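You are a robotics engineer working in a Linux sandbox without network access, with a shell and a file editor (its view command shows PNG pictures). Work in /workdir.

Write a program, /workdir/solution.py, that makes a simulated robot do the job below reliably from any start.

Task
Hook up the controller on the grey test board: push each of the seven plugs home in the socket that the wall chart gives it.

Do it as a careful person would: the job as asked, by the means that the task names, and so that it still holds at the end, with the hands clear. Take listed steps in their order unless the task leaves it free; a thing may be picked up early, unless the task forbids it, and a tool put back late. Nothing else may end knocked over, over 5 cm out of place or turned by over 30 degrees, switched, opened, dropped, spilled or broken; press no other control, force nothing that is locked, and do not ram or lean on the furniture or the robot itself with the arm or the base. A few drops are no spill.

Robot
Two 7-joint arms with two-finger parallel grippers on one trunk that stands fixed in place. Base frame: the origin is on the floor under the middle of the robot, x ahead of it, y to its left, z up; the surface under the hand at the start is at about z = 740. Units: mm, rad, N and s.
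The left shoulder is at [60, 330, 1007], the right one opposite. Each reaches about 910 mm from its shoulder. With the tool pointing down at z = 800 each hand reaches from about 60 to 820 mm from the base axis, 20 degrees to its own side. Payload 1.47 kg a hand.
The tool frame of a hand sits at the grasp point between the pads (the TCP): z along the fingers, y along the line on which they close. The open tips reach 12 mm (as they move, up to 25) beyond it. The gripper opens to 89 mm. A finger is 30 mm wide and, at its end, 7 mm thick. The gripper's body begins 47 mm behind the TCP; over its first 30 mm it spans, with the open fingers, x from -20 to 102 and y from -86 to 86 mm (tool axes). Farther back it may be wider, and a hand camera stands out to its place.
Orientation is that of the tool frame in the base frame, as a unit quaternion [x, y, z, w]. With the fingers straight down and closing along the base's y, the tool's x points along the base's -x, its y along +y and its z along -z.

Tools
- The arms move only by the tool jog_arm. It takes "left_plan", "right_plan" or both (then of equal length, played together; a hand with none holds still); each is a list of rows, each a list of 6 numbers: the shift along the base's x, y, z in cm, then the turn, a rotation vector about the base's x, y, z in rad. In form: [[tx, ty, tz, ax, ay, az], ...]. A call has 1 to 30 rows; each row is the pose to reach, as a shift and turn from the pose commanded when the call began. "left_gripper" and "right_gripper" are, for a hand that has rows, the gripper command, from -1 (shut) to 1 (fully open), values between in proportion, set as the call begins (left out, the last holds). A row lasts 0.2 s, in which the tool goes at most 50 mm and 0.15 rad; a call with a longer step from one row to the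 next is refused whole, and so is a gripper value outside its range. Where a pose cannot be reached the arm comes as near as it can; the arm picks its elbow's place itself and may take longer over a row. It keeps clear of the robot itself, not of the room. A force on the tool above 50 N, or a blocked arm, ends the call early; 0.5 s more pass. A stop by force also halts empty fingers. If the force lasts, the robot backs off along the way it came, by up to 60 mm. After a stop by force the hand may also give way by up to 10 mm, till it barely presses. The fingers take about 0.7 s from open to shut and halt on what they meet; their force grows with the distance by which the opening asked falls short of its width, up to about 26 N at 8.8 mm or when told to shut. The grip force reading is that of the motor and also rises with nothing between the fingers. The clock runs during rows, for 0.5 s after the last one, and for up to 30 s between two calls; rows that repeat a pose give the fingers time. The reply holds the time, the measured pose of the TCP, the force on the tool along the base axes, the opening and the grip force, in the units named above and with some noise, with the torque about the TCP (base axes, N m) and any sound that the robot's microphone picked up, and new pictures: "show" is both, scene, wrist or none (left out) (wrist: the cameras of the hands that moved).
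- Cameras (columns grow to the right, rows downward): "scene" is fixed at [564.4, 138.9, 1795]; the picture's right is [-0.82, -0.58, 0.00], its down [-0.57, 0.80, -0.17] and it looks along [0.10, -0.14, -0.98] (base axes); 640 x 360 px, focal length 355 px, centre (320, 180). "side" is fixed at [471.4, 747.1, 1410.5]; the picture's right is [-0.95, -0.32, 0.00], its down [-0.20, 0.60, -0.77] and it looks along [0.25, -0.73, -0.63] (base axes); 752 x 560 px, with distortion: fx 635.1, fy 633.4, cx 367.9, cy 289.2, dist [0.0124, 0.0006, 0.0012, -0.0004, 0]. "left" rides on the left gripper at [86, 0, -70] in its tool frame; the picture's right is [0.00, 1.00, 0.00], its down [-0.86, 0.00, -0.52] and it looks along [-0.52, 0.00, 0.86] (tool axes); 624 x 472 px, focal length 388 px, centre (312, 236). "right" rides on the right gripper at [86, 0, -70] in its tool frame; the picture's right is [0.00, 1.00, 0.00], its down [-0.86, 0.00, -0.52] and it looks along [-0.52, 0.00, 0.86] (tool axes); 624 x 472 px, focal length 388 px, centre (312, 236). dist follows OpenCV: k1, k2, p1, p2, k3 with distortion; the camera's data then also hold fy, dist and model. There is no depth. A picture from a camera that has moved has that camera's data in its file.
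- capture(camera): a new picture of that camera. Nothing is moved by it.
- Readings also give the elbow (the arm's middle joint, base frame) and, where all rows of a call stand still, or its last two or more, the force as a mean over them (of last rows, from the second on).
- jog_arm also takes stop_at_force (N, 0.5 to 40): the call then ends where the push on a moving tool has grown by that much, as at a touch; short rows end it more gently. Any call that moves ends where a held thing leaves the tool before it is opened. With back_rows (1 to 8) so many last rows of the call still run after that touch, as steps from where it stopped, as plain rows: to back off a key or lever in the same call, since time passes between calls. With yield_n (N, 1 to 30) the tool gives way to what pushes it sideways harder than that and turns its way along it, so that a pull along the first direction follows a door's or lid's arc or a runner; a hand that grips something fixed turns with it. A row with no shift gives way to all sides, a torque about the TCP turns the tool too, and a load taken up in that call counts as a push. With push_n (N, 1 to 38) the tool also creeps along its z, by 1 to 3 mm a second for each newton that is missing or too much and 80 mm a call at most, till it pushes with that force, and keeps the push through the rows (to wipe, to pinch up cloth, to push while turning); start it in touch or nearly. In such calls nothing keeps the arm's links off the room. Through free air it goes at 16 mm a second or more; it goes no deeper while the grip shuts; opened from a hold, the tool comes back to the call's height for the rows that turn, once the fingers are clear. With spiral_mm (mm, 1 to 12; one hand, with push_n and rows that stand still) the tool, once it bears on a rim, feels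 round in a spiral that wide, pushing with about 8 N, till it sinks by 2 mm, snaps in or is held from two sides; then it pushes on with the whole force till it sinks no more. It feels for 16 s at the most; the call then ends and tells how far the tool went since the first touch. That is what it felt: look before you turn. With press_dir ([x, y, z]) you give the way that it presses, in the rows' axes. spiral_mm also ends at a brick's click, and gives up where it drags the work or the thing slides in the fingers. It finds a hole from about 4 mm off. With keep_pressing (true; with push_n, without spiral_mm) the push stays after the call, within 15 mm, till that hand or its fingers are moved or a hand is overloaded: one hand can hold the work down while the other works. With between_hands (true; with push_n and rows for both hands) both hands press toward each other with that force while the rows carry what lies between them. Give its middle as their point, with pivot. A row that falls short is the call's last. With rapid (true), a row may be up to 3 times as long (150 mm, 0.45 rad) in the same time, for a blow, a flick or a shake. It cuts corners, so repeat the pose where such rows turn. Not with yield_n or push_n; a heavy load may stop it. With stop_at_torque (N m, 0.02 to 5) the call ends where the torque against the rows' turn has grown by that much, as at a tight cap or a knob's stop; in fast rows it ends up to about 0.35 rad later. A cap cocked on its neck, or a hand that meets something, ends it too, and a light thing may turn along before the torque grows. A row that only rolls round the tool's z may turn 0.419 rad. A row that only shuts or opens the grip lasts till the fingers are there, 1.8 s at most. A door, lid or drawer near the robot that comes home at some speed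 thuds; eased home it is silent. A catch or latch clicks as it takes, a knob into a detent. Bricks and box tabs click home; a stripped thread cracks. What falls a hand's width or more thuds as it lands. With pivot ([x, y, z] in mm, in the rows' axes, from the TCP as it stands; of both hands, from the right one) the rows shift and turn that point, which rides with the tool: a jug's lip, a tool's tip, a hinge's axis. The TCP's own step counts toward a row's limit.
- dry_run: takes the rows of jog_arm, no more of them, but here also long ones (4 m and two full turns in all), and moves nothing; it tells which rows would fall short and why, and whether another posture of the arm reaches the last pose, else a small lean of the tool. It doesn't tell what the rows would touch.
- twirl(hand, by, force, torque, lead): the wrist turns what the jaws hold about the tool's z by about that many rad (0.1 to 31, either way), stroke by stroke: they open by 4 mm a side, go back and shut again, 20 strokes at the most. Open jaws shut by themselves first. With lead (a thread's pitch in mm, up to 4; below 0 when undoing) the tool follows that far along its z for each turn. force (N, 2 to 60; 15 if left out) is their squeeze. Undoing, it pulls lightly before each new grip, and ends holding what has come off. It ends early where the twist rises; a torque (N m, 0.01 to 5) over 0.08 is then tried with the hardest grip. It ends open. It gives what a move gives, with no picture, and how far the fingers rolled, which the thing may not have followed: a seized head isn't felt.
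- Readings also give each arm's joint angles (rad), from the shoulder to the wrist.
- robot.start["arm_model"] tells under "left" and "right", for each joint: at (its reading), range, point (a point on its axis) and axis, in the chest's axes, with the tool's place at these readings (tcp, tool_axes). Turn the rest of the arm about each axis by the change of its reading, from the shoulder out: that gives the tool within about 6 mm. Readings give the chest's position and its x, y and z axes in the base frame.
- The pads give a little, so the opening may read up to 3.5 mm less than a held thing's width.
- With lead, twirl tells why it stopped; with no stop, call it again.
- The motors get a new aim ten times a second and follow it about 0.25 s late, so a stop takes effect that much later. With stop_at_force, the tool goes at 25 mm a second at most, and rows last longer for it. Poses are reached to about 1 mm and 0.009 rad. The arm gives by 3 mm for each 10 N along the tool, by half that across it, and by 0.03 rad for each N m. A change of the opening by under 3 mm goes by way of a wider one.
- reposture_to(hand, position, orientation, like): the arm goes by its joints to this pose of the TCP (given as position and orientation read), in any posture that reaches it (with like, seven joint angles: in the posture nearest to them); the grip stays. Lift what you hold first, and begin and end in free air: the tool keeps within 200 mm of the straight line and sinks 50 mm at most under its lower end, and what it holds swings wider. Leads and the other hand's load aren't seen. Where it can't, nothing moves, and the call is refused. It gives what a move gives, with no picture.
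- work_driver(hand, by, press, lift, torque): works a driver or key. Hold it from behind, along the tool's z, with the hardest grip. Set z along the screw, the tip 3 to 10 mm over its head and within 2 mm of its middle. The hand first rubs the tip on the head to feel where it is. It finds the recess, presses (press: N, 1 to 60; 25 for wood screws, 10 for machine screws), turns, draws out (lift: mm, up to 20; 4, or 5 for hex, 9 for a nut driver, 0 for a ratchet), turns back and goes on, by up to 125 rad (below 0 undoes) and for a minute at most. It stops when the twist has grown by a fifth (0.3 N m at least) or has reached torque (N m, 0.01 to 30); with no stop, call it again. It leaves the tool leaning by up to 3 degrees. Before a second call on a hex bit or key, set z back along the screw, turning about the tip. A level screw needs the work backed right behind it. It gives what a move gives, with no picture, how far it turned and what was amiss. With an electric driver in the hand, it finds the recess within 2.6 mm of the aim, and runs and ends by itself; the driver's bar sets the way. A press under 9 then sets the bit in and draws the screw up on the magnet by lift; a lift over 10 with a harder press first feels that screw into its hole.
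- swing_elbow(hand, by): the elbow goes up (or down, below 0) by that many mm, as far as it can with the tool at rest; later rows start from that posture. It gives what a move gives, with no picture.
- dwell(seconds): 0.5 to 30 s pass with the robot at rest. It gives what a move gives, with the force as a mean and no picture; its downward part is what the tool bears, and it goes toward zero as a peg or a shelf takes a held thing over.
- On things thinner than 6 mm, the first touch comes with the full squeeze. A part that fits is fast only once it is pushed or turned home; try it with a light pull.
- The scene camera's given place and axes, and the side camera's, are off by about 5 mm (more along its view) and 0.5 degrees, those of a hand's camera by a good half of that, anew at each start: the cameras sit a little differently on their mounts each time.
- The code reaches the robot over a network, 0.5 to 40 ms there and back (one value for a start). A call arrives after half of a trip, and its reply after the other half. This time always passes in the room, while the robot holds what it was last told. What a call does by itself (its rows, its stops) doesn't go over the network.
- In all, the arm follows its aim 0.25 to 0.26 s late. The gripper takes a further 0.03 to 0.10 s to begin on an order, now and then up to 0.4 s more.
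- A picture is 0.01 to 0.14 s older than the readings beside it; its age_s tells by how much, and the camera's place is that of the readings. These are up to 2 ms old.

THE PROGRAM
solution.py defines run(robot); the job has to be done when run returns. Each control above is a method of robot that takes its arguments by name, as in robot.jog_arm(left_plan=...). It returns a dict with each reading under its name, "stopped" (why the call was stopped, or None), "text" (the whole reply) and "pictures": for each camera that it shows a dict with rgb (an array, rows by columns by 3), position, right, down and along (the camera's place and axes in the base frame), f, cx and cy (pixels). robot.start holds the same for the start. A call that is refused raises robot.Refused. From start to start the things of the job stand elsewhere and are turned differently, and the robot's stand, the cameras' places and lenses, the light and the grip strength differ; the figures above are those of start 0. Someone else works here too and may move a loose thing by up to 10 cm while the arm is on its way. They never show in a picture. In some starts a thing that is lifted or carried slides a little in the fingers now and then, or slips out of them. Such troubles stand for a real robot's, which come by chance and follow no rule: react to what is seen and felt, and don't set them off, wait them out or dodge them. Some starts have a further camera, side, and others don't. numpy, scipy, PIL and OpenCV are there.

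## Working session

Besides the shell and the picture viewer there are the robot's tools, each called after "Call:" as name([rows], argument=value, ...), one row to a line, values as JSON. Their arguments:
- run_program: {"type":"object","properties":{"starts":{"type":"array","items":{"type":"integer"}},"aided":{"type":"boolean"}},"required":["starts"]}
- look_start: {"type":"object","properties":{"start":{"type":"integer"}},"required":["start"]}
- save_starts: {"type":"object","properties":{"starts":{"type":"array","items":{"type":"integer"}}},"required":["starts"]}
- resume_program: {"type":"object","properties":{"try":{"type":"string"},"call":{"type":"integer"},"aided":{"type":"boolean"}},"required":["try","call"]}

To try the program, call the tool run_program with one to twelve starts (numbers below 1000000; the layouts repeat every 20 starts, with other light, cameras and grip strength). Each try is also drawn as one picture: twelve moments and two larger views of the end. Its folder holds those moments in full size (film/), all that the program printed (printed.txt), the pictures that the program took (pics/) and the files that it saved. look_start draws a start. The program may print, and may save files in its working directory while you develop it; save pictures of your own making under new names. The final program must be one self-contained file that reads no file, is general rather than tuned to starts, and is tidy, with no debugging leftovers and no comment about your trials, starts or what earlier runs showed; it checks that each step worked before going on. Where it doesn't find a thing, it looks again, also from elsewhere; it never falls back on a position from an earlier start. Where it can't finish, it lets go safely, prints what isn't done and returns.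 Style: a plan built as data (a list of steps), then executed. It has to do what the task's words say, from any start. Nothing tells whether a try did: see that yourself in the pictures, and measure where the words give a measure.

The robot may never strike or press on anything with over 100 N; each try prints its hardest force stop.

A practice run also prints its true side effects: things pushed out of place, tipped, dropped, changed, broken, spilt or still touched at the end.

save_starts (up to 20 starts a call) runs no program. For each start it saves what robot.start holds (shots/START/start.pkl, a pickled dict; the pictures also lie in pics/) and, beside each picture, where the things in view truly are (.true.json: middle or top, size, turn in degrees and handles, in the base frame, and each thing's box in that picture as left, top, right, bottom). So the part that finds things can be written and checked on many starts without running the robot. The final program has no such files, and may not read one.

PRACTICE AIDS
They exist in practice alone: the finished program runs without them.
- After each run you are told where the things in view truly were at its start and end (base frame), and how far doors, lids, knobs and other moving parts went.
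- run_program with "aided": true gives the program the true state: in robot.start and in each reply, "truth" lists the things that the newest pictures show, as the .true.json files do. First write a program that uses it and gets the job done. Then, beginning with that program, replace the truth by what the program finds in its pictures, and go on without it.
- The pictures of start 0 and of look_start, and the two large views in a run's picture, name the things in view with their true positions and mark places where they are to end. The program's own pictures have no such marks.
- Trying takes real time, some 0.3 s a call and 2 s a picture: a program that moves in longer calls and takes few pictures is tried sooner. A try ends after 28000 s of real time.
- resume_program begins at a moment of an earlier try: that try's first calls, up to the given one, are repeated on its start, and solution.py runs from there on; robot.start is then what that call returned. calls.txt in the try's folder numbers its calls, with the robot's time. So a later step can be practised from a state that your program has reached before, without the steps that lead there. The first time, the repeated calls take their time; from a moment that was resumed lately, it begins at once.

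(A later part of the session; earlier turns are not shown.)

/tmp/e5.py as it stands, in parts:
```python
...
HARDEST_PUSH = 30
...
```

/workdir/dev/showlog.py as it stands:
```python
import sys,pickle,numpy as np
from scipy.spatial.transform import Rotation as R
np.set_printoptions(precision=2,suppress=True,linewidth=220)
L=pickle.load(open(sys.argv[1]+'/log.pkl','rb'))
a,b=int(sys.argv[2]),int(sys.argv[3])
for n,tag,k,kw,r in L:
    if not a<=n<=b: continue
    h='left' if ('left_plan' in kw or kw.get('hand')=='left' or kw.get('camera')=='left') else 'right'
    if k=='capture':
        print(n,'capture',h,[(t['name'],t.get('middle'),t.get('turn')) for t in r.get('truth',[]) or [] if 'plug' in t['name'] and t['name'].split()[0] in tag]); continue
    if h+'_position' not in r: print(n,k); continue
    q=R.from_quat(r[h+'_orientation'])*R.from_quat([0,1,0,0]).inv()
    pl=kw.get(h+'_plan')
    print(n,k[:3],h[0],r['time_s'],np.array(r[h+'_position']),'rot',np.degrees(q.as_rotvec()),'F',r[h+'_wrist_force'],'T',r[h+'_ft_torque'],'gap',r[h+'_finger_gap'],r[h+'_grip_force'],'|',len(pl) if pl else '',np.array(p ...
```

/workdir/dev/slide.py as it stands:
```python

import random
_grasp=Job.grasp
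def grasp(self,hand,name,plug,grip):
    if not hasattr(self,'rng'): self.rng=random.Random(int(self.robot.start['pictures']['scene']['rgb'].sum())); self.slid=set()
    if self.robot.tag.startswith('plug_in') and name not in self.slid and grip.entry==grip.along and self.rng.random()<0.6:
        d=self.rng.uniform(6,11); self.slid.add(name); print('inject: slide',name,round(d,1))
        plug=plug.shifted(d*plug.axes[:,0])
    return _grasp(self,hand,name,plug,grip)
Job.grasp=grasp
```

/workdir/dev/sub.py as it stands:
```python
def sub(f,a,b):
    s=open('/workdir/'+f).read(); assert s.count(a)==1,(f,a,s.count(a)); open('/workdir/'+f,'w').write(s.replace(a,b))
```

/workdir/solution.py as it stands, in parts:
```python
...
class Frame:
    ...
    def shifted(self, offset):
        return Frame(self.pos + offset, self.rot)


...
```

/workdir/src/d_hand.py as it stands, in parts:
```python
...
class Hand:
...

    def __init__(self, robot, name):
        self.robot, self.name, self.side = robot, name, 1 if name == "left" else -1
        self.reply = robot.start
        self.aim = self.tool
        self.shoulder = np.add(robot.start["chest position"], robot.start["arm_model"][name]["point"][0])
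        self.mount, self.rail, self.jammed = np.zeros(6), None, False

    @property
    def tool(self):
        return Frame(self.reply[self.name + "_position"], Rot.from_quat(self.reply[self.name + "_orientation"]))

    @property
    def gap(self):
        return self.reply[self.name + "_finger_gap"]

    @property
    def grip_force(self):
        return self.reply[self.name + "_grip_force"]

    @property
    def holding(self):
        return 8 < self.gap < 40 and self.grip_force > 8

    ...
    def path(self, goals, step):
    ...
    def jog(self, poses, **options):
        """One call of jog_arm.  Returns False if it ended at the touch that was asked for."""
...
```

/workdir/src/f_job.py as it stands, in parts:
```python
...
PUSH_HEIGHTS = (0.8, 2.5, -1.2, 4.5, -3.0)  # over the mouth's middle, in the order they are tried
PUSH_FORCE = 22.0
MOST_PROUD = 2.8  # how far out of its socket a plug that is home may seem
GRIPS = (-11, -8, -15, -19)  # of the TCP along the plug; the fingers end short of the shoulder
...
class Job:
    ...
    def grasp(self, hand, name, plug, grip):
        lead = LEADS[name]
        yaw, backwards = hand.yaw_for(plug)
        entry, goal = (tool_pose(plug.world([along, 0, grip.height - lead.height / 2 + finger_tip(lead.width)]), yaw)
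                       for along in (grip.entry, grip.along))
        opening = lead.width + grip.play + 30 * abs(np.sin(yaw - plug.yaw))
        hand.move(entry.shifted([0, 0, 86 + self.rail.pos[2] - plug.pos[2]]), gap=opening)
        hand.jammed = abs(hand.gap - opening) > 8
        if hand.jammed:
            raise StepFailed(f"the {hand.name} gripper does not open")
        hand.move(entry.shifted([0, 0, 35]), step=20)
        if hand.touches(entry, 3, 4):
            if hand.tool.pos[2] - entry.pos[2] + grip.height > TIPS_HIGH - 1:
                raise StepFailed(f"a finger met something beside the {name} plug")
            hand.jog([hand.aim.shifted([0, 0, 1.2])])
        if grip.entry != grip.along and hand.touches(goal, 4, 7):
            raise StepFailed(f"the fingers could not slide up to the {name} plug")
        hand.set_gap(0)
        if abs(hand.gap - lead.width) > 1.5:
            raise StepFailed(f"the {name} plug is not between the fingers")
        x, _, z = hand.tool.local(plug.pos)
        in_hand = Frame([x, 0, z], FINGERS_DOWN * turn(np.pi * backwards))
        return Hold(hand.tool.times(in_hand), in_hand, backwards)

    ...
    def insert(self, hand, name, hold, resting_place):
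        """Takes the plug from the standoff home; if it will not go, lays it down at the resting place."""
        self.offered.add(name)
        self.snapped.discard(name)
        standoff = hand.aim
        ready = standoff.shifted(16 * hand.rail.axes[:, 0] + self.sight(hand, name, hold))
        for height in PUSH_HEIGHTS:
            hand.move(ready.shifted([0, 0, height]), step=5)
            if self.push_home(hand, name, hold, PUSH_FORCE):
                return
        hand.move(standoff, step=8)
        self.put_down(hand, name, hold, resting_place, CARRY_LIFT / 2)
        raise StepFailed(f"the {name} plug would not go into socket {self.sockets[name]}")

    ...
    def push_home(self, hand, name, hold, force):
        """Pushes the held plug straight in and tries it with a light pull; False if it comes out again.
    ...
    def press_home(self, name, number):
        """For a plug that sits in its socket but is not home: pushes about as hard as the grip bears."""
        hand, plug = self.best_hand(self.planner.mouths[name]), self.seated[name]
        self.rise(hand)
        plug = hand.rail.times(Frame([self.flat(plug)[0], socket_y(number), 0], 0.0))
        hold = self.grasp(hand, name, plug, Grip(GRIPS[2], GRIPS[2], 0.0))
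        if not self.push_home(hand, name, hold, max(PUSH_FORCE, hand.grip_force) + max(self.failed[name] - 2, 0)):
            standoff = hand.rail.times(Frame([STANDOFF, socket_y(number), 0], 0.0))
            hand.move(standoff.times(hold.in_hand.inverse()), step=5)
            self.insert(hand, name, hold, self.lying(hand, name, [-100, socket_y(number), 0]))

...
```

Call:
run_program(starts=[301,302,304,7171,159,316,313,318], aided=true)

```text
start 301: the program ran to its end; ended at 591 s after 368 calls; force stops 0; side effects: none; picture: runs/026_start301/film.png
truly, at the start (base frame, mm): red lead middle [627.0, 236.0, 749.0]; red lead plug middle [613.0, 215.0, 751.0], turned -79.0 degrees; yellow lead middle [562.0, 210.0, 751.0]; yellow lead plug middle [630.0, 143.0, 751.0], turned -92.0 degrees; green lead middle [521.0, 184.0, 750.0]; green lead plug middle [614.0, 80.0, 750.0], turned -101.0 degrees; purple lead middle [509.0, -96.0, 750.0]; purple lead plug middle [598.0, 31.0, 750.0], turned -78.0 degrees; blue lead middle [539.0, -128.0, 747.0]; blue lead plug middle [582.0, -16.0, 750.0], turned -79.0 degrees; orange lead middle [586.0, -139.0, 752.0]; orange lead plug middle [616.0, -54.0, 750.0], turned -100.0 degrees; black lead middle [664.0, -161.0, 751.0]; black lead plug middle [660.0, -129.0, 750.0], turned -86.0 degrees; lithium cell middle [533.0, -377.0, 775.0], turned -90.0 degrees; lithium cell middle [599.0, -377.0, 775.0], turned -90.0 degrees
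truly, at the end (base frame, mm): red lead middle [652.0, 191.0, 752.0]; red lead plug middle [689.0, 132.0, 764.0], turned -90.0 degrees; yellow lead middle [598.0, 168.0, 755.0]; yellow lead plug middle [689.0, 86.0, 765.0], turned -90.0 degrees; green lead middle [553.0, 212.0, 754.0]; green lead plug middle [689.0, 178.0, 764.0], turned -90.0 degrees; purple lead middle [555.0, -98.0, 753.0]; purple lead plug middle [689.0, -6.0, 764.0], turned -90.0 degrees; blue lead middle [579.0, -145.0, 750.0]; blue lead plug middle [689.0, -98.0, 764.0], turned -90.0 degrees; orange lead middle [636.0, -86.0, 758.0]; orange lead plug middle [689.0, 40.0, 764.0], turned -90.0 degrees; black lead middle [674.0, -110.0, 753.0]; black lead plug middle [689.0, -51.0, 765.0], turned -90.0 degrees; yellow nut driver middle [558.0, 463.0, 809.0], turned -90.0 degrees; lithium cell middle [533.0, -377.0, 775.0], turned -90.0 degrees
All seven plugs are home.

start 302: the program ran to its end; ended at 507 s after 317 calls; force stops 0; side effects: none; picture: runs/026_start302/film.png
truly, at the start (base frame, mm): red lead middle [619.0, 244.0, 750.0]; red lead plug middle [574.0, 222.0, 751.0], turned -87.0 degrees; yellow lead middle [551.0, 226.0, 751.0]; yellow lead plug middle [606.0, 165.0, 751.0], turned -89.0 degrees; green lead middle [508.0, 196.0, 750.0]; green lead plug middle [602.0, 105.0, 750.0], turned -101.0 degrees; purple lead middle [493.0, -99.0, 750.0]; purple lead plug middle [566.0, 27.0, 750.0], turned -81.0 degrees; blue lead middle [564.0, -101.0, 751.0]; blue lead plug middle [624.0, 14.0, 750.0], turned -92.0 degrees; orange lead middle [571.0, -151.0, 752.0]; orange lead plug middle [572.0, -63.0, 750.0], turned -93.0 degrees; black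 lead middle [646.0, -155.0, 752.0]; black lead plug middle [592.0, -128.0, 750.0], turned -84.0 degrees; yellow nut driver middle [558.0, 463.0, 809.0], turned -90.0 degrees; long nut middle [423.0, 508.0, 747.0], turned -90.0 degrees
truly, at the end (base frame, mm): red lead middle [654.0, 205.0, 754.0]; red lead plug middle [689.0, 132.0, 765.0], turned -90.0 degrees; yellow lead middle [598.0, 168.0, 755.0]; yellow lead plug middle [689.0, 86.0, 765.0], turned -90.0 degrees; green lead middle [554.0, 211.0, 754.0]; green lead plug middle [689.0, 178.0, 765.0], turned -90.0 degrees; purple lead middle [556.0, -97.0, 753.0]; purple lead plug middle [689.0, -6.0, 765.0], turned -90.0 degrees; blue lead middle [578.0, -146.0, 751.0]; blue lead plug middle [689.0, -98.0, 765.0], turned -90.0 degrees; orange lead middle [635.0, -87.0, 758.0]; orange lead plug middle [689.0, 40.0, 765.0], turned -90.0 degrees; black lead middle [675.0, -124.0, 756.0]; black lead plug middle [689.0, -51.0, 765.0], turned -90.0 degrees; yellow nut driver middle [558.0, 463.0, 809.0], turned -90.0 degrees; lithium cell middle [533.0, -377.0, 775.0], turned -90.0 degrees
All seven plugs are home.

start 304: the program ran to its end; ended at 683 s after 405 calls; force stops 0; side effects: none; picture: runs/026_start304/film.png
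truly, at the start (base frame, mm): red lead middle [626.0, 218.0, 749.0]; red lead plug middle [605.0, 177.0, 751.0], turned -83.0 degrees; yellow lead middle [543.0, 212.0, 751.0]; yellow lead plug middle [579.0, 136.0, 751.0], turned -91.0 degrees; green lead middle [488.0, 194.0, 749.0]; green lead plug middle [555.0, 97.0, 750.0], turned -93.0 degrees; purple lead middle [517.0, -93.0, 750.0]; purple lead plug middle [609.0, 37.0, 750.0], turned -76.0 degrees; blue lead middle [555.0, -124.0, 747.0]; blue lead plug middle [626.0, -29.0, 750.0], turned -88.0 degrees; orange lead middle [571.0, -152.0, 753.0]; orange lead plug middle [569.0, -64.0, 750.0], turned -91.0 degrees; black lead middle [654.0, -139.0, 751.0]; black lead plug middle [627.0, -97.0, 750.0], turned -93.0 degrees; lithium cell middle [533.0, -377.0, 775.0], turned -90.0 degrees; lithium cell middle [599.0, -377.0, 775.0], turned -90.0 degrees
truly, at the end (base frame, mm): red lead middle [652.0, 195.0, 751.0]; red lead plug middle [688.0, 132.0, 763.0], turned -89.0 degrees; yellow lead middle [598.0, 168.0, 755.0]; yellow lead plug middle [689.0, 86.0, 765.0], turned -90.0 degrees; green lead middle [553.0, 212.0, 754.0]; green lead plug middle [689.0, 178.0, 764.0], turned -90.0 degrees; purple lead middle [556.0, -98.0, 753.0]; purple lead plug middle [689.0, -6.0, 764.0], turned -90.0 degrees; blue lead middle [579.0, -144.0, 750.0]; blue lead plug middle [689.0, -98.0, 764.0], turned -90.0 degrees; orange lead middle [637.0, -86.0, 759.0]; orange lead plug middle [689.0, 40.0, 765.0], turned -90.0 degrees; black lead middle [673.0, -116.0, 753.0]; black lead plug middle [689.0, -52.0, 764.0], turned -90.0 degrees; yellow nut driver middle [558.0, 463.0, 809.0], turned -90.0 degrees;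 lithium cell middle [533.0, -377.0, 775.0], turned -90.0 degrees
Not plugged in: red

start 7171: the program ran to its end; ended at 564 s after 346 calls; force stops 0; side effects: none; picture: runs/026_start7171/film.png
truly, at the start (base frame, mm): red lead middle [623.0, 219.0, 749.0]; red lead plug middle [588.0, 186.0, 751.0], turned -78.0 degrees; yellow lead middle [549.0, 209.0, 751.0]; yellow lead plug middle [596.0, 133.0, 751.0], turned -93.0 degrees; green lead middle [515.0, 186.0, 750.0]; green lead plug middle [605.0, 85.0, 750.0], turned -97.0 degrees; purple lead middle [507.0, -95.0, 750.0]; purple lead plug middle [593.0, 32.0, 750.0], turned -81.0 degrees; blue lead middle [542.0, -134.0, 747.0]; blue lead plug middle [595.0, -31.0, 750.0], turned -90.0 degrees; orange lead middle [572.0, -165.0, 752.0]; orange lead plug middle [583.0, -96.0, 750.0], turned -96.0 degrees; black lead middle [664.0, -169.0, 751.0]; black lead plug middle [659.0, -150.0, 750.0], turned -83.0 degrees; yellow nut driver middle [558.0, 463.0, 809.0], turned -90.0 degrees; lithium cell middle [533.0, -377.0, 775.0], turned -90.0 degrees
truly, at the end (base frame, mm): red lead middle [653.0, 198.0, 753.0]; red lead plug middle [689.0, 132.0, 765.0], turned -90.0 degrees; yellow lead middle [598.0, 168.0, 755.0]; yellow lead plug middle [689.0, 86.0, 764.0], turned -90.0 degrees; green lead middle [553.0, 212.0, 754.0]; green lead plug middle [689.0, 178.0, 765.0], turned -90.0 degrees; purple lead middle [555.0, -99.0, 755.0]; purple lead plug middle [689.0, -6.0, 765.0], turned -90.0 degrees; blue lead middle [578.0, -150.0, 751.0]; blue lead plug middle [689.0, -98.0, 765.0], turned -90.0 degrees; orange lead middle [637.0, -84.0, 761.0]; orange lead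 plug middle [689.0, 40.0, 765.0], turned -90.0 degrees; black lead middle [675.0, -106.0, 753.0]; black lead plug middle [689.0, -52.0, 765.0], turned -90.0 degrees; yellow nut driver middle [558.0, 463.0, 809.0], turned -90.0 degrees; lithium cell middle [533.0, -377.0, 775.0], turned -90.0 degrees
All seven plugs are home.

start 159: the program ran to its end; ended at 534 s after 331 calls; force stops 0; side effects: none; picture: runs/026_start159/film.png
truly, at the start (base frame, mm): red lead middle [626.0, 190.0, 749.0]; red lead plug middle [608.0, 173.0, 751.0], turned -87.0 degrees; yellow lead middle [550.0, 169.0, 751.0]; yellow lead plug middle [600.0, 96.0, 751.0], turned -91.0 degrees; green lead middle [492.0, 138.0, 750.0]; green lead plug middle [554.0, 22.0, 750.0], turned -103.0 degrees; purple lead middle [513.0, -146.0, 750.0]; purple lead plug middle [606.0, -23.0, 750.0], turned -82.0 degrees; blue lead middle [545.0, -179.0, 747.0]; blue lead plug middle [602.0, -75.0, 750.0], turned -82.0 degrees; orange lead middle [593.0, -188.0, 752.0]; orange lead plug middle [639.0, -109.0, 750.0], turned -97.0 degrees; black lead middle [656.0, -195.0, 751.0]; black lead plug middle [632.0, -157.0, 750.0], turned -88.0 degrees; lithium cell middle [533.0, -427.0, 775.0], turned -90.0 degrees; lithium cell middle [599.0, -427.0, 775.0], turned -90.0 degrees
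truly, at the end (base frame, mm): red lead middle [653.0, 139.0, 754.0]; red lead plug middle [689.0, 82.0, 765.0], turned -90.0 degrees; yellow lead middle [598.0, 120.0, 754.0]; yellow lead plug middle [689.0, 36.0, 764.0], turned -90.0 degrees; green lead middle [553.0, 163.0, 754.0]; green lead plug middle [689.0, 128.0, 765.0], turned -90.0 degrees; purple lead middle [556.0, -148.0, 754.0]; purple lead plug middle [689.0, -56.0, 765.0], turned -90.0 degrees; blue lead middle [579.0, -194.0, 750.0]; blue lead plug middle [689.0, -148.0, 764.0], turned -90.0 degrees; orange lead middle [636.0, -135.0, 759.0]; orange lead plug middle [689.0, -10.0, 764.0], turned -90.0 degrees; black lead middle [674.0, -162.0, 753.0]; black lead plug middle [689.0, -102.0, 764.0], turned -90.0 degrees; yellow nut driver middle [558.0, 413.0, 809.0], turned -90.0 degrees; lithium cell middle [533.0, -427.0, 775.0], turned -90.0 degrees
All seven plugs are home.

start 316: the program ran to its end; ended at 616 s after 386 calls; force stops 0; side effects: none; picture: runs/026_start316/film.png
truly, at the start (base frame, mm): red lead middle [622.0, 269.0, 749.0]; red lead plug middle [584.0, 229.0, 751.0], turned -87.0 degrees; yellow lead middle [551.0, 260.0, 751.0]; yellow lead plug middle [602.0, 183.0, 751.0], turned -96.0 degrees; green lead middle [515.0, 237.0, 750.0]; green lead plug middle [608.0, 139.0, 750.0], turned -97.0 degrees; purple lead middle [525.0, -41.0, 750.0]; purple lead plug middle [626.0, 77.0, 750.0], turned -90.0 degrees; blue lead middle [533.0, -82.0, 748.0]; blue lead plug middle [565.0, 27.0, 750.0], turned -81.0 degrees; orange lead middle [589.0, -86.0, 752.0]; orange lead plug middle [623.0, 3.0, 750.0], turned -96.0 degrees; black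 lead middle [647.0, -106.0, 752.0]; black lead plug middle [600.0, -86.0, 750.0], turned -87.0 degrees; yellow nut driver middle [558.0, 513.0, 809.0], turned -90.0 degrees; lithium cell middle [533.0, -327.0, 775.0], turned -90.0 degrees
truly, at the end (base frame, mm): red lead middle [653.0, 249.0, 753.0]; red lead plug middle [689.0, 182.0, 765.0], turned -90.0 degrees; yellow lead middle [598.0, 218.0, 755.0]; yellow lead plug middle [689.0, 136.0, 765.0], turned -90.0 degrees; green lead middle [553.0, 262.0, 754.0]; green lead plug middle [689.0, 228.0, 764.0], turned -90.0 degrees; purple lead middle [555.0, -50.0, 753.0]; purple lead plug middle [689.0, 44.0, 765.0], turned -90.0 degrees; blue lead middle [579.0, -95.0, 750.0]; blue lead plug middle [689.0, -48.0, 764.0], turned -90.0 degrees; orange lead middle [636.0, -36.0, 757.0]; orange lead plug middle [689.0, 90.0, 765.0], turned -90.0 degrees; black lead middle [675.0, -70.0, 756.0]; black lead plug middle [689.0, -2.0, 764.0], turned -90.0 degrees; lithium cell middle [533.0, -327.0, 775.0], turned -90.0 degrees; lithium cell middle [533.0, -391.0, 775.0], turned -90.0 degrees
All seven plugs are home.

start 313: the program ran to its end; ended at 561 s after 353 calls; force stops 0; side effects: none; picture: runs/026_start313/film.png
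truly, at the start (base frame, mm): red lead middle [635.0, 236.0, 749.0]; red lead plug middle [640.0, 206.0, 751.0], turned -85.0 degrees; yellow lead middle [565.0, 215.0, 751.0]; yellow lead plug middle [639.0, 152.0, 751.0], turned -95.0 degrees; green lead middle [504.0, 198.0, 750.0]; green lead plug middle [595.0, 103.0, 750.0], turned -105.0 degrees; purple lead middle [510.0, -97.0, 750.0]; purple lead plug middle [602.0, 22.0, 750.0], turned -83.0 degrees; blue lead middle [535.0, -126.0, 747.0]; blue lead plug middle [564.0, -13.0, 750.0], turned -90.0 degrees; orange lead middle [573.0, -156.0, 752.0]; orange lead plug middle [580.0, -71.0, 750.0], turned -87.0 degrees; black lead middle [648.0, -159.0, 751.0]; black lead plug middle [602.0, -132.0, 750.0], turned -82.0 degrees; lithium cell middle [533.0, -377.0, 775.0], turned -90.0 degrees; lithium cell middle [599.0, -377.0, 775.0], turned -90.0 degrees
truly, at the end (base frame, mm): red lead middle [652.0, 191.0, 753.0]; red lead plug middle [689.0, 132.0, 765.0], turned -90.0 degrees; yellow lead middle [598.0, 169.0, 754.0]; yellow lead plug middle [689.0, 86.0, 764.0], turned -90.0 degrees; green lead middle [554.0, 211.0, 754.0]; green lead plug middle [689.0, 178.0, 765.0], turned -90.0 degrees; purple lead middle [555.0, -98.0, 753.0]; purple lead plug middle [689.0, -6.0, 764.0], turned -90.0 degrees; blue lead middle [578.0, -150.0, 751.0]; blue lead plug middle [689.0, -98.0, 765.0], turned -90.0 degrees; orange lead middle [635.0, -85.0, 758.0]; orange lead plug middle [689.0, 40.0, 765.0], turned -89.0 degrees; black lead middle [675.0, -120.0, 755.0]; black lead plug middle [689.0, -52.0, 765.0], turned -90.0 degrees; yellow nut driver middle [558.0, 463.0, 809.0], turned -90.0 degrees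; lithium cell middle [533.0, -377.0, 775.0], turned -90.0 degrees
All seven plugs are home.

start 318: the program ran to its end; ended at 611 s after 387 calls; force stops 0; side effects: none; picture: runs/026_start318/film.png
truly, at the start (base frame, mm): red lead middle [629.0, 223.0, 749.0]; red lead plug middle [621.0, 188.0, 751.0], turned -79.0 degrees; yellow lead middle [547.0, 208.0, 751.0]; yellow lead plug middle [590.0, 132.0, 751.0], turned -89.0 degrees; green lead middle [500.0, 186.0, 750.0]; green lead plug middle [571.0, 74.0, 750.0], turned -100.0 degrees; purple lead middle [525.0, -91.0, 750.0]; purple lead plug middle [624.0, 36.0, 750.0], turned -80.0 degrees; blue lead middle [548.0, -123.0, 747.0]; blue lead plug middle [605.0, -16.0, 750.0], turned -83.0 degrees; orange lead middle [574.0, -146.0, 752.0]; orange lead plug middle [574.0, -52.0, 750.0], turned -100.0 degrees; black lead middle [660.0, -162.0, 751.0]; black lead plug middle [645.0, -141.0, 750.0], turned -90.0 degrees; yellow nut driver middle [558.0, 463.0, 809.0], turned -90.0 degrees; lithium cell middle [533.0, -377.0, 775.0], turned -90.0 degrees
truly, at the end (base frame, mm): red lead middle [652.0, 193.0, 752.0]; red lead plug middle [689.0, 132.0, 764.0], turned -90.0 degrees; yellow lead middle [598.0, 169.0, 753.0]; yellow lead plug middle [688.0, 86.0, 763.0], turned -90.0 degrees; green lead middle [553.0, 213.0, 754.0]; green lead plug middle [689.0, 178.0, 765.0], turned -90.0 degrees; purple lead middle [555.0, -98.0, 753.0]; purple lead plug middle [689.0, -6.0, 765.0], turned -90.0 degrees; blue lead middle [579.0, -144.0, 750.0]; blue lead plug middle [689.0, -98.0, 765.0], turned -90.0 degrees; orange lead middle [637.0, -90.0, 755.0]; orange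 lead plug middle [689.0, 40.0, 764.0], turned -90.0 degrees; black lead middle [675.0, -107.0, 755.0]; black lead plug middle [689.0, -51.0, 765.0], turned -90.0 degrees; yellow nut driver middle [558.0, 463.0, 809.0], turned -90.0 degrees; lithium cell middle [533.0, -377.0, 775.0], turned -90.0 degrees
All seven plugs are home.
```

```bash
cd /workdir && for s in 304:red 318:yel; do n=${s#*:}; echo == $s; grep -A3 -E "t=.*(plug_in|press_home):$n|inject: slide $n" runs/026_start${s%:*}/devlog.txt | grep -E "inject|push|press_home|not home|heard|STOP|held" | grep -v PLAN| cut -c1-130; grep "seat $n" runs/026_start${s%:*}/devlog.txt; done; echo; grep -h -A2 "t=.*press_home" runs/026_*/devlog.txt | grep push | cut -c1-80; python dev/showlog.py runs/026_start304 66 88 | cut -c1-200
```

```text
== 304:red
inject: slide red 9.8
    held 65 left gap 22.1 in_hand [-10.98   0.    21.1 ] tipz 2.9
    push 75 Left [19.9 -0.6  0.5]   | [19.6 -0.5  0.3]  
78 t=115.8 press_home:red:2
    held 82 left gap 22.0 in_hand [-15.63   0.    17.76] tipz 12.5
    push 88 Left [15.4 -0.1 -4.5] snap  | [15.2 -0.1 -4.6]  
press_home: the red plug is in its socket but not home yet
91 t=143.6 press_home:red:2
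    held 95 left gap 21.9 in_hand [-14.04   0.    17.69] tipz 12.4
    push 101 Left [11.  -0.3 -4.1]   | [10.8 -0.3 -4.1]  
press_home: the red plug is in its socket but not home yet
104 t=169.8 press_home:red:2
    held 108 left gap 22.0 in_hand [-14.48   0.    17.57] tipz 12.4
    push 114 Left [12.1 -0.1 -4.3]   | [12.  -0.1 -4.3]  
press_home: the red plug is in its socket but not home yet
117 t=195.9 press_home:red:2
    held 121 left gap 21.9 in_hand [-15.01   0.    18.23] tipz 13.0
    push 127 Left [13.  -0.3 -4.6]   | [12.9 -0.3 -4.7]  
press_home: the red plug is in its socket but not home yet
130 t=222.3 press_home:red:2
    held 134 left gap 22.0 in_hand [-15.32   0.    18.04] tipz 12.9
    push 140 Left [13.2 -0.4 -4. ]   | [13.  -0.4 -4.1]  
press_home: the red plug is in its socket but not home yet
143 t=248.4 press_home:red:2
    held 147 left gap 22.2 in_hand [-15.35   0.    18.4 ] tipz 13.2
    push 153 Left [13.3 -0.4 -4.1]   | [13.  -0.4 -4.2]  
press_home: the red plug is in its socket but not home yet
== 318:yel
inject: slide yellow 8.0
    held 101 left gap 22.1 in_hand [-11.43   0.    21.3 ] tipz 3.0
    push 111 Left [20.7 -0.3 -1.1]   | [20.2 -0.2 -1.4]  
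114 t=172.6 press_home:yellow:3
    held 118 left gap 22.0 in_hand [-15.16   0.    17.57] tipz 12.3
    push 124 True [ 4.6 -1.  -0.6] snap  | [ 4.2 -0.9 -1. ]  
364 t=579.0 press_home:yellow:3
    held 368 left gap 22.3 in_hand [-14.63   0.    19.2 ] tipz 13.9
    push 374 True [ 0.9  0.2 -0.3]   | [ 0.5  0.4 -0.6]  
    seat yellow -12.0
    seat yellow -11.8

    push 223 True [ 3.7 -0.1 -1.6] snap  | [ 3.5 -0.2 -1.9]  
    push 259 True [ 6.1  0.5 -1.3] snap  | [ 5.8  0.3 -1.6]  
    push 298 True [ 7.4 -0.2 -1.3] snap  | [ 7.  -0.2 -1.7]  
    push 120 True [ 4.6  0.5 -1.4] snap  | [ 4.4  0.5 -1.7]  
    push 179 True [ 6.4  0.3 -1.4] snap  | [ 6.1  0.4 -1.5]  
    push 275 True [ 2.3  0.  -1.1]   | [ 1.8  0.2 -1.4]  
    push 315 True [ 3.2  0.  -1.1] snap  | [ 3.  -0.1 -1.3]  
    push 351 True [ 2.   0.1 -1.9]   | [ 1.9  0.  -2. ]  
    push 140 True [ 3.8 -0.8 -0.3] snap  | [ 3.4 -0.7 -0.6]  
    push 176 True [ 0.6 -0.5 -0.9]   | [ 0.4 -0.3 -1.2]  
    push 300 True [ 0.9  0.3 -0.1]   | [ 0.7  0.1 -0.3]  
    push 88 Left [15.4 -0.1 -4.5] snap  | [15.2 -0.1 -4.6]  
    push 101 Left [11.  -0.3 -4.1]   | [10.8 -0.3 -4.1]  
    push 114 Left [12.1 -0.1 -4.3]   | [12.  -0.1 -4.3]  
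    push 127 Left [13.  -0.3 -4.6]   | [12.9 -0.3 -4.7]  
    push 140 Left [13.2 -0.4 -4. ]   | [13.  -0.4 -4.1]  
    push 153 Left [13.3 -0.4 -4.1]   | [13.  -0.4 -4.2]  
    push 210 True [ 7.8 -0.1 -2.4] snap  | [ 7.6 -0.1 -2.5]  
    push 282 True [ 8.1  0.  -2.1] snap  | [ 8.   0.  -2.1]  
    push 349 True [ 9.5  0.1 -2.3] snap  | [ 9.3  0.1 -2.3]  
    push 388 True [ 7.2  0.  -1.8] snap  | [ 6.9 -0.3 -1.9]  
    push 156 True [ 5.7  0.8 -0.9] snap  | [ 5.3  0.8 -1.2]  
    push 236 True [ 3.6  0.2 -0.8] snap  | [ 3.2  0.4 -1.2]  
    push 336 True [ 3.8  0.4 -0.9] snap  | [ 3.5  0.2 -1.3]  
    push 120 True [ 1.1  0.5 -0.6]   | [ 0.7  0.5 -1.1]  
    push 153 True [ 3.7  0.2 -0.7] snap  | [ 3.4  0.1 -1. ]  
    push 189 True [ 0.9  0.2 -0.4]   | [ 0.6  0.2 -0.7]  
    push 257 True [ 1.1 -0.8 -1.2]   | [ 0.9 -0.7 -1.3]  
    push 293 True [ 1.3 -0.2 -1. ]   | [ 1.1 -0.1 -1.2]  
    push 333 True [ 5.3  0.3 -0.6] snap  | [ 5.1  0.2 -0.6]  
    push 373 True [ 4.   0.1 -0.9] snap  | [ 3.8  0.2 -1.2]  
    push 124 True [ 4.6 -1.  -0.6] snap  | [ 4.2 -0.9 -1. ]  
    push 160 True [ 3.3  0.2 -0.9] snap  | [ 2.9  0.3 -1.2]  
    push 232 True [5.9 0.2 0. ] snap  | [ 5.4  0.1 -0.4]  
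    push 272 True [ 4.9 -0.6 -0.7] snap  | [ 4.5 -0.6 -1.2]  
    push 312 True [ 1.9 -0.1 -0.6]   | [ 1.7 -0.3 -0.7]  
    push 351 True [ 5.7  0.  -0.2] snap  | [ 5.4 -0.2 -0.4]  
    push 374 True [ 0.9  0.2 -0.3]   | [ 0.5  0.4 -0.6]  
    push 120 True [ 6.5  0.  -0.1] snap  | [ 6.   0.  -0.6]  
    push 153 True [ 1.3 -0.1  0.3]   | [ 1.1 -0.2  0. ]  
    push 189 True [ 4.   0.1 -0.1] snap  | [ 3.7  0.2 -0.4]  
    push 245 True [ 6.   0.3 -0.1] snap  | [ 5.8  0.2 -0.3]  
    push 329 True [2.7 0.1 0.1] snap  | [ 2.5  0.  -0.1]  
66 jog l 98.7 [646.3 132.2 784.7] rot [0.11 0.   0.11] F [-0.6, -0.3, 0.2] T [-0.03, -0.03, -0.01] gap 22.1 27.8 | 13 [ 42.98 -45.06  13.18] {}  
67 dwe r 99.7 [ 499.8 -339.9 1019.8] rot [ 0.    0.   -0.11] F [0.5, 0.3, -0.2] T [0.02, 0.01, 0.01] gap 88.8 0.1 |   {}  
68 capture left [('red lead plug', None, None)]
69 jog l 101.4 [663.2 132.6 785.9] rot [0.11 0.   0.  ] F [-0.5, -0.7, -0.2] T [0.01, 0.02, 0.0] gap 22.1 27.7 | 5 [16.  -0.1  0.8] {}  
70 jog l 107.0 [683.1 132.  786.4] rot [0.34 0.57 0.  ] F [-3.1, 0.3, 1.2] T [-0.03, 0.07, 0.03] gap 22.1 28.0 | 27 [32.    0.09  0.  ] {'stop_at_force': 22.0} stopped in row 25 (left hand): 
71 jog l 108.7 [682.8 132.1 786.2] rot [ 0.   -0.23  0.  ] F [0.2, 0.7, 0.5] T [-0.03, 0.0, 0.04] gap 22.1 27.6 | 16 [-9.   -0.45  0.6 ] {'stop_at_force': 4} stopped in row 6 (left hand):  
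72 jog l 110.0 [682.3 133.1 786.2] rot [ 0.   -0.23  0.  ] F [0.3, -0.2, -0.1] T [0.01, -0.01, 0.04] gap 30.7 0.0 | 3 [0. 0. 0.] {'left_gripper': -0.3}  
73 jog l 111.1 [682.3 133.1 803.1] rot [ 0.   -0.23  0.  ] F [-0.4, -0.2, 0.1] T [0.0, 0.0, 0.04] gap 30.7 0.0 | 3 [ 0.  0. 17.] {}  
74 jog l 112.4 [682.3 133.1 803.1] rot [ 0.   -0.23  0.  ] F [0.9, 0.6, -0.7] T [-0.03, 0.03, -0.01] gap 41.0 0.0 | 3 [0. 0. 0.] {'left_gripper': -0.08}  
75 jog l 113.9 [681.7 132.4 889.1] rot [ 0.11 -0.23  0.  ] F [0.1, 0.5, -0.6] T [0.01, 0.05, 0.03] gap 41.0 0.1 | 5 [ 0.    0.   85.97] {}  
76 jog l 115.8 [ 566.    39.9 1021. ] rot [ 0.11 -0.11  0.11] F [0.3, 0.1, 0.3] T [0.0, -0.03, 0.0] gap 88.9 0.1 | 7 [-116.23  -91.61  130.92] {'left_gripper': 1.0}  
77 dwe r 116.9 [ 499.8 -340.  1019.8] rot [ 0.    0.   -0.11] F [0.5, 0.2, -0.6] T [0.0, 0.0, -0.02] gap 88.8 0.0 |   {}  
78 capture left []
79 jog l 123.0 [669.2 132.1 868. ] rot [-0.11  0.34  0.11] F [0.2, -0.4, 0.6] T [-0.01, 0.01, 0.02] gap 30.6 0.1 | 7 [ 102.3    91.89 -152.32] {'left_gripper': -0.3}  
80 jog l 124.3 [668.  133.  816.9] rot [-0.11  0.23  0.11] F [-0.6, -0.6, 0.9] T [-0.02, -0.02, 0.02] gap 30.6 0.0 | 4 [ -0.36   0.13 -50.89] {}  
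81 jog l 127.2 [667.7 132.7 781.5] rot [ 0.11 -0.11  0.11] F [0.0, 0.5, 0.0] T [0.0, 0.02, -0.02] gap 30.6 0.0 | 12 [  0.12  -0.23 -34.91] {'stop_at_force': 4}  
82 jog l 128.5 [667.6 132.4 781.7] rot [ 0.   -0.23  0.11] F [-0.8, -0.9, 0.0] T [-0.02, 0.03, -0.04] gap 22.0 27.5 | 3 [0. 0. 0.] {'left_gripper': -1.0}  
83 jog l 134.1 [683.  132.3 777.2] rot [0.34 2.29 0.  ] F [0.4, -0.8, 0.5] T [-0.02, 0.13, -0.02] gap 22.0 28.0 | 27 [32.    0.09  0.  ] {'stop_at_force': 27.5} stopped in row 26 (left hand): snap
84 jog l 136.3 [682.8 132.3 777.1] rot [0.34 2.06 0.  ] F [1.4, -0.4, 1.0] T [-0.01, 0.03, -0.01] gap 22.0 28.4 | 18 [-9.   -0.2  -4.92] {'stop_at_force': 4} stopped in row 8 (left hand):  
85 jog l 137.6 [682.5 132.2 776.2] rot [0.34 2.06 0.  ] F [-0.3, 0.9, -0.7] T [-0.01, 0.01, 0.01] gap 31.0 0.0 | 3 [0. 0. 0.] {'left_gripper': -0.3}  
86 jog l 138.7 [683.3 132.  793.3] rot [0.34 2.06 0.  ] F [-0.7, -0.2, -0.1] T [-0.02, -0.01, 0.0] gap 31.0 0.1 | 3 [ 0.  0. 17.] {}  
87 jog l 140.0 [683.3 131.9 793.2] rot [0.34 2.06 0.  ] F [-0.2, -0.3, -0.3] T [0.0, 0.01, -0.02] gap 40.8 0.2 | 3 [0. 0. 0.] {'left_gripper': -0.08}  
88 jog l 141.7 [683.2 132.2 887.4] rot [0.11 1.15 0.11] F [0.0, -0.4, -0.6] T [-0.01, 0.05, -0.04] gap 40.8 0.1 | 5 [ 0.    0.   92.86] {}  
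```

```bash
cd /workdir && cat > /tmp/e6.py <<'EOF'
import sys
sys.path.insert(0,'dev')
from sub import sub
f='src/f_job.py'
sub(f,'''PUSH_FORCE = 22.0
''','''LIGHT_PUSH, FIRM_PUSH, HARDEST_PUSH = 16, 22, 30  # more than a firm push may make the fingers slip
''')
sub(f,'hold, PUSH_FORCE):','hold, FIRM_PUSH):')
sub(f,'''        if not self.push_home(hand, name, hold, max(PUSH_FORCE, hand.grip_force) + max(self.failed[name] - 2, 0)):''',
'''        hand.jog([hand.aim.shifted([0, 0, 1.2])])
        force = LIGHT_PUSH if name in self.snapped else min(LIGHT_PUSH + 3 * self.failed[name], HARDEST_PUSH)
        if not self.push_home(hand, name, hold, force):''')
sub(f,'''"""For a plug that sits in its socket but is not home: pushes about as hard as the grip bears."""''','''"""For a plug that sits in its socket but is not home: levels it and pushes, harder each time."""''')
sub('src/d_hand.py','''    @property
    def grip_force(self):
        return self.reply[self.name + "_grip_force"]

    @property
    def holding(self):
        return 8 < self.gap < 40 and self.grip_force > 8
''','''    @property
    def holding(self):
        return 8 < self.gap < 40 and self.reply[self.name + "_grip_force"] > 8
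''')
EOF
python /tmp/e6.py && cat src/*.py dev/tail2.py dev/slide.py > solution.py && python -m py_compile solution.py && awk 'length>120' src/*.py
```

```text
(no output)
```

Call:
run_program(starts=[304,318,302,324,331,335], aided=true)

```text
start 304: the program ran to its end; ended at 534 s after 338 calls; force stops 0; side effects: none; picture: runs/027_start304/film.png
truly, at the start (base frame, mm): red lead middle [626.0, 218.0, 749.0]; red lead plug middle [605.0, 177.0, 751.0], turned -83.0 degrees; yellow lead middle [543.0, 212.0, 751.0]; yellow lead plug middle [579.0, 136.0, 751.0], turned -91.0 degrees; green lead middle [488.0, 194.0, 749.0]; green lead plug middle [555.0, 97.0, 750.0], turned -93.0 degrees; purple lead middle [517.0, -93.0, 750.0]; purple lead plug middle [609.0, 37.0, 750.0], turned -76.0 degrees; blue lead middle [555.0, -124.0, 747.0]; blue lead plug middle [626.0, -29.0, 750.0], turned -88.0 degrees; orange lead middle [571.0, -152.0, 753.0]; orange lead plug middle [569.0, -64.0, 750.0], turned -91.0 degrees; black lead middle [654.0, -139.0, 751.0]; black lead plug middle [627.0, -97.0, 750.0], turned -93.0 degrees; lithium cell middle [533.0, -377.0, 775.0], turned -90.0 degrees; lithium cell middle [599.0, -377.0, 775.0], turned -90.0 degrees
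truly, at the end (base frame, mm): red lead middle [652.0, 195.0, 753.0]; red lead plug middle [689.0, 132.0, 765.0], turned -90.0 degrees; yellow lead middle [598.0, 168.0, 755.0]; yellow lead plug middle [689.0, 86.0, 765.0], turned -90.0 degrees; green lead middle [553.0, 212.0, 754.0]; green lead plug middle [689.0, 178.0, 765.0], turned -90.0 degrees; purple lead middle [556.0, -98.0, 754.0]; purple lead plug middle [689.0, -6.0, 765.0], turned -90.0 degrees; blue lead middle [579.0, -145.0, 751.0]; blue lead plug middle [689.0, -98.0, 765.0], turned -90.0 degrees; orange lead middle [637.0, -86.0, 760.0]; orange lead plug middle [689.0, 40.0, 765.0], turned -90.0 degrees; black lead middle [674.0, -116.0, 754.0]; black lead plug middle [689.0, -51.0, 765.0], turned -90.0 degrees; yellow nut driver middle [558.0, 463.0, 809.0], turned -90.0 degrees; lithium cell middle [533.0, -377.0, 775.0], turned -90.0 degrees
All seven plugs are home.

start 318: the program ran to its end; ended at 541 s after 342 calls; force stops 0; side effects: none; picture: runs/027_start318/film.png
truly, at the start (base frame, mm): red lead middle [629.0, 223.0, 749.0]; red lead plug middle [621.0, 188.0, 751.0], turned -79.0 degrees; yellow lead middle [547.0, 208.0, 751.0]; yellow lead plug middle [590.0, 132.0, 751.0], turned -89.0 degrees; green lead middle [500.0, 186.0, 750.0]; green lead plug middle [571.0, 74.0, 750.0], turned -100.0 degrees; purple lead middle [525.0, -91.0, 750.0]; purple lead plug middle [624.0, 36.0, 750.0], turned -80.0 degrees; blue lead middle [548.0, -123.0, 747.0]; blue lead plug middle [605.0, -16.0, 750.0], turned -83.0 degrees; orange lead middle [574.0, -146.0, 752.0]; orange lead plug middle [574.0, -52.0, 750.0], turned -100.0 degrees; black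 lead middle [660.0, -162.0, 751.0]; black lead plug middle [645.0, -141.0, 750.0], turned -90.0 degrees; yellow nut driver middle [558.0, 463.0, 809.0], turned -90.0 degrees; lithium cell middle [533.0, -377.0, 775.0], turned -90.0 degrees
truly, at the end (base frame, mm): red lead middle [652.0, 193.0, 754.0]; red lead plug middle [689.0, 132.0, 765.0], turned -89.0 degrees; yellow lead middle [598.0, 168.0, 756.0]; yellow lead plug middle [689.0, 86.0, 765.0], turned -90.0 degrees; green lead middle [553.0, 213.0, 755.0]; green lead plug middle [689.0, 178.0, 765.0], turned -90.0 degrees; purple lead middle [555.0, -98.0, 753.0]; purple lead plug middle [689.0, -6.0, 765.0], turned -90.0 degrees; blue lead middle [579.0, -144.0, 751.0]; blue lead plug middle [689.0, -98.0, 765.0], turned -91.0 degrees; orange lead middle [638.0, -89.0, 756.0]; orange lead plug middle [689.0, 40.0, 765.0], turned -90.0 degrees; black lead middle [675.0, -107.0, 755.0]; black lead plug middle [689.0, -52.0, 765.0], turned -90.0 degrees; yellow nut driver middle [558.0, 463.0, 809.0], turned -90.0 degrees; lithium cell middle [533.0, -377.0, 775.0], turned -90.0 degrees
All seven plugs are home.

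start 302: the program ran to its end; ended at 525 s after 320 calls; force stops 0; side effects: none; picture: runs/027_start302/film.png
truly, at the start (base frame, mm): red lead middle [619.0, 244.0, 750.0]; red lead plug middle [574.0, 222.0, 751.0], turned -87.0 degrees; yellow lead middle [551.0, 226.0, 751.0]; yellow lead plug middle [606.0, 165.0, 751.0], turned -89.0 degrees; green lead middle [508.0, 196.0, 750.0]; green lead plug middle [602.0, 105.0, 750.0], turned -101.0 degrees; purple lead middle [493.0, -99.0, 750.0]; purple lead plug middle [566.0, 27.0, 750.0], turned -81.0 degrees; blue lead middle [564.0, -101.0, 751.0]; blue lead plug middle [624.0, 14.0, 750.0], turned -92.0 degrees; orange lead middle [571.0, -151.0, 752.0]; orange lead plug middle [572.0, -63.0, 750.0], turned -93.0 degrees; black lead middle [646.0, -155.0, 752.0]; black lead plug middle [592.0, -128.0, 750.0], turned -84.0 degrees; yellow nut driver middle [558.0, 463.0, 809.0], turned -90.0 degrees; long nut middle [423.0, 508.0, 747.0], turned -90.0 degrees
truly, at the end (base frame, mm): red lead middle [654.0, 205.0, 754.0]; red lead plug middle [689.0, 132.0, 765.0], turned -90.0 degrees; yellow lead middle [598.0, 168.0, 756.0]; yellow lead plug middle [689.0, 86.0, 765.0], turned -90.0 degrees; green lead middle [554.0, 212.0, 755.0]; green lead plug middle [689.0, 178.0, 765.0], turned -90.0 degrees; purple lead middle [556.0, -97.0, 754.0]; purple lead plug middle [689.0, -6.0, 765.0], turned -90.0 degrees; blue lead middle [578.0, -146.0, 751.0]; blue lead plug middle [689.0, -98.0, 765.0], turned -90.0 degrees; orange lead middle [635.0, -87.0, 758.0]; orange lead plug middle [689.0, 40.0, 765.0], turned -90.0 degrees; black lead middle [675.0, -124.0, 755.0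]; black lead plug middle [689.0, -51.0, 765.0], turned -90.0 degrees; yellow nut driver middle [558.0, 463.0, 809.0], turned -90.0 degrees; lithium cell middle [533.0, -377.0, 775.0], turned -90.0 degrees
All seven plugs are home.

start 324: the program ran to its end; ended at 534 s after 335 calls; force stops 0; side effects: none; picture: runs/027_start324/film.png
truly, at the start (base frame, mm): red lead middle [626.0, 218.0, 749.0]; red lead plug middle [605.0, 177.0, 751.0], turned -83.0 degrees; yellow lead middle [543.0, 212.0, 751.0]; yellow lead plug middle [579.0, 136.0, 751.0], turned -91.0 degrees; green lead middle [488.0, 194.0, 749.0]; green lead plug middle [555.0, 97.0, 750.0], turned -93.0 degrees; purple lead middle [517.0, -93.0, 750.0]; purple lead plug middle [609.0, 37.0, 750.0], turned -76.0 degrees; blue lead middle [555.0, -124.0, 747.0]; blue lead plug middle [626.0, -29.0, 750.0], turned -88.0 degrees; orange lead middle [571.0, -152.0, 753.0]; orange lead plug middle [569.0, -64.0, 750.0], turned -91.0 degrees; black lead middle [654.0, -139.0, 751.0]; black lead plug middle [627.0, -97.0, 750.0], turned -93.0 degrees; lithium cell middle [533.0, -377.0, 775.0], turned -90.0 degrees; yellow nut driver middle [558.0, 463.0, 809.0], turned -90.0 degrees
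truly, at the end (base frame, mm): red lead middle [652.0, 194.0, 754.0]; red lead plug middle [689.0, 132.0, 765.0], turned -89.0 degrees; yellow lead middle [598.0, 168.0, 755.0]; yellow lead plug middle [689.0, 86.0, 765.0], turned -90.0 degrees; green lead middle [553.0, 212.0, 755.0]; green lead plug middle [689.0, 178.0, 765.0], turned -90.0 degrees; purple lead middle [556.0, -98.0, 754.0]; purple lead plug middle [689.0, -6.0, 765.0], turned -90.0 degrees; blue lead middle [579.0, -144.0, 751.0]; blue lead plug middle [689.0, -98.0, 765.0], turned -90.0 degrees; orange lead middle [633.0, -86.0, 760.0]; orange lead plug middle [689.0, 40.0, 765.0], turned -90.0 degrees; black lead middle [674.0, -114.0, 754.0]; black lead plug middle [689.0, -51.0, 765.0], turned -90.0 degrees; yellow nut driver middle [558.0, 463.0, 809.0], turned -90.0 degrees; lithium cell middle [533.0, -377.0, 775.0], turned -90.0 degrees
All seven plugs are home.

start 331: the program ran to its end; ended at 570 s after 351 calls; force stops 0; side effects: none; picture: runs/027_start331/film.png
truly, at the start (base frame, mm): red lead middle [623.0, 219.0, 749.0]; red lead plug middle [588.0, 186.0, 751.0], turned -78.0 degrees; yellow lead middle [549.0, 209.0, 751.0]; yellow lead plug middle [596.0, 133.0, 751.0], turned -93.0 degrees; green lead middle [515.0, 186.0, 750.0]; green lead plug middle [605.0, 85.0, 750.0], turned -97.0 degrees; purple lead middle [507.0, -95.0, 750.0]; purple lead plug middle [593.0, 32.0, 750.0], turned -81.0 degrees; blue lead middle [542.0, -134.0, 747.0]; blue lead plug middle [595.0, -31.0, 750.0], turned -90.0 degrees; orange lead middle [572.0, -165.0, 752.0]; orange lead plug middle [583.0, -96.0, 750.0], turned -96.0 degrees; black lead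 middle [664.0, -169.0, 751.0]; black lead plug middle [659.0, -150.0, 750.0], turned -83.0 degrees; lithium cell middle [533.0, -377.0, 775.0], turned -90.0 degrees; lithium cell middle [599.0, -377.0, 775.0], turned -90.0 degrees
truly, at the end (base frame, mm): red lead middle [653.0, 198.0, 754.0]; red lead plug middle [689.0, 132.0, 765.0], turned -90.0 degrees; yellow lead middle [598.0, 168.0, 756.0]; yellow lead plug middle [689.0, 86.0, 765.0], turned -90.0 degrees; green lead middle [553.0, 213.0, 755.0]; green lead plug middle [689.0, 178.0, 765.0], turned -90.0 degrees; purple lead middle [555.0, -98.0, 755.0]; purple lead plug middle [689.0, -6.0, 765.0], turned -90.0 degrees; blue lead middle [578.0, -150.0, 751.0]; blue lead plug middle [689.0, -98.0, 765.0], turned -90.0 degrees; orange lead middle [637.0, -84.0, 761.0]; orange lead plug middle [689.0, 40.0, 765.0], turned -90.0 degrees; black lead middle [675.0, -106.0, 754.0]; black lead plug middle [689.0, -52.0, 765.0], turned -90.0 degrees; yellow nut driver middle [558.0, 463.0, 809.0], turned -90.0 degrees; lithium cell middle [533.0, -377.0, 775.0], turned -90.0 degrees
All seven plugs are home.

start 335: the program ran to its end; ended at 493 s after 304 calls; force stops 0; side effects: none; picture: runs/027_start335/film.png
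truly, at the start (base frame, mm): red lead middle [621.0, 273.0, 749.0]; red lead plug middle [582.0, 237.0, 751.0], turned -88.0 degrees; yellow lead middle [561.0, 247.0, 751.0]; yellow lead plug middle [623.0, 171.0, 751.0], turned -87.0 degrees; green lead middle [482.0, 248.0, 749.0]; green lead plug middle [545.0, 153.0, 750.0], turned -90.0 degrees; purple lead middle [518.0, -45.0, 750.0]; purple lead plug middle [621.0, 66.0, 750.0], turned -85.0 degrees; blue lead middle [533.0, -82.0, 747.0]; blue lead plug middle [563.0, 31.0, 750.0], turned -86.0 degrees; orange lead middle [571.0, -101.0, 752.0]; orange lead plug middle [573.0, -24.0, 750.0], turned -101.0 degrees; black lead middle [645.0, -104.0, 752.0]; black lead plug middle [588.0, -73.0, 750.0], turned -86.0 degrees; lithium cell middle [533.0, -327.0, 775.0], turned -90.0 degrees; lithium cell middle [599.0, -327.0, 775.0], turned -90.0 degrees
truly, at the end (base frame, mm): red lead middle [653.0, 249.0, 753.0]; red lead plug middle [689.0, 182.0, 765.0], turned -90.0 degrees; yellow lead middle [598.0, 220.0, 755.0]; yellow lead plug middle [689.0, 136.0, 765.0], turned -90.0 degrees; green lead middle [553.0, 262.0, 755.0]; green lead plug middle [689.0, 228.0, 765.0], turned -90.0 degrees; purple lead middle [555.0, -47.0, 754.0]; purple lead plug middle [689.0, 44.0, 765.0], turned -90.0 degrees; blue lead middle [578.0, -101.0, 751.0]; blue lead plug middle [689.0, -48.0, 765.0], turned -90.0 degrees; orange lead middle [634.0, -36.0, 760.0]; orange lead plug middle [689.0, 90.0, 765.0], turned -90.0 degrees; black lead middle [675.0, -77.0, 756.0]; black lead plug middle [689.0, -2.0, 765.0], turned -90.0 degrees; lithium cell middle [533.0, -327.0, 775.0], turned -90.0 degrees; lithium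 cell middle [533.0, -391.0, 775.0], turned -90.0 degrees
All seven plugs are home.
```

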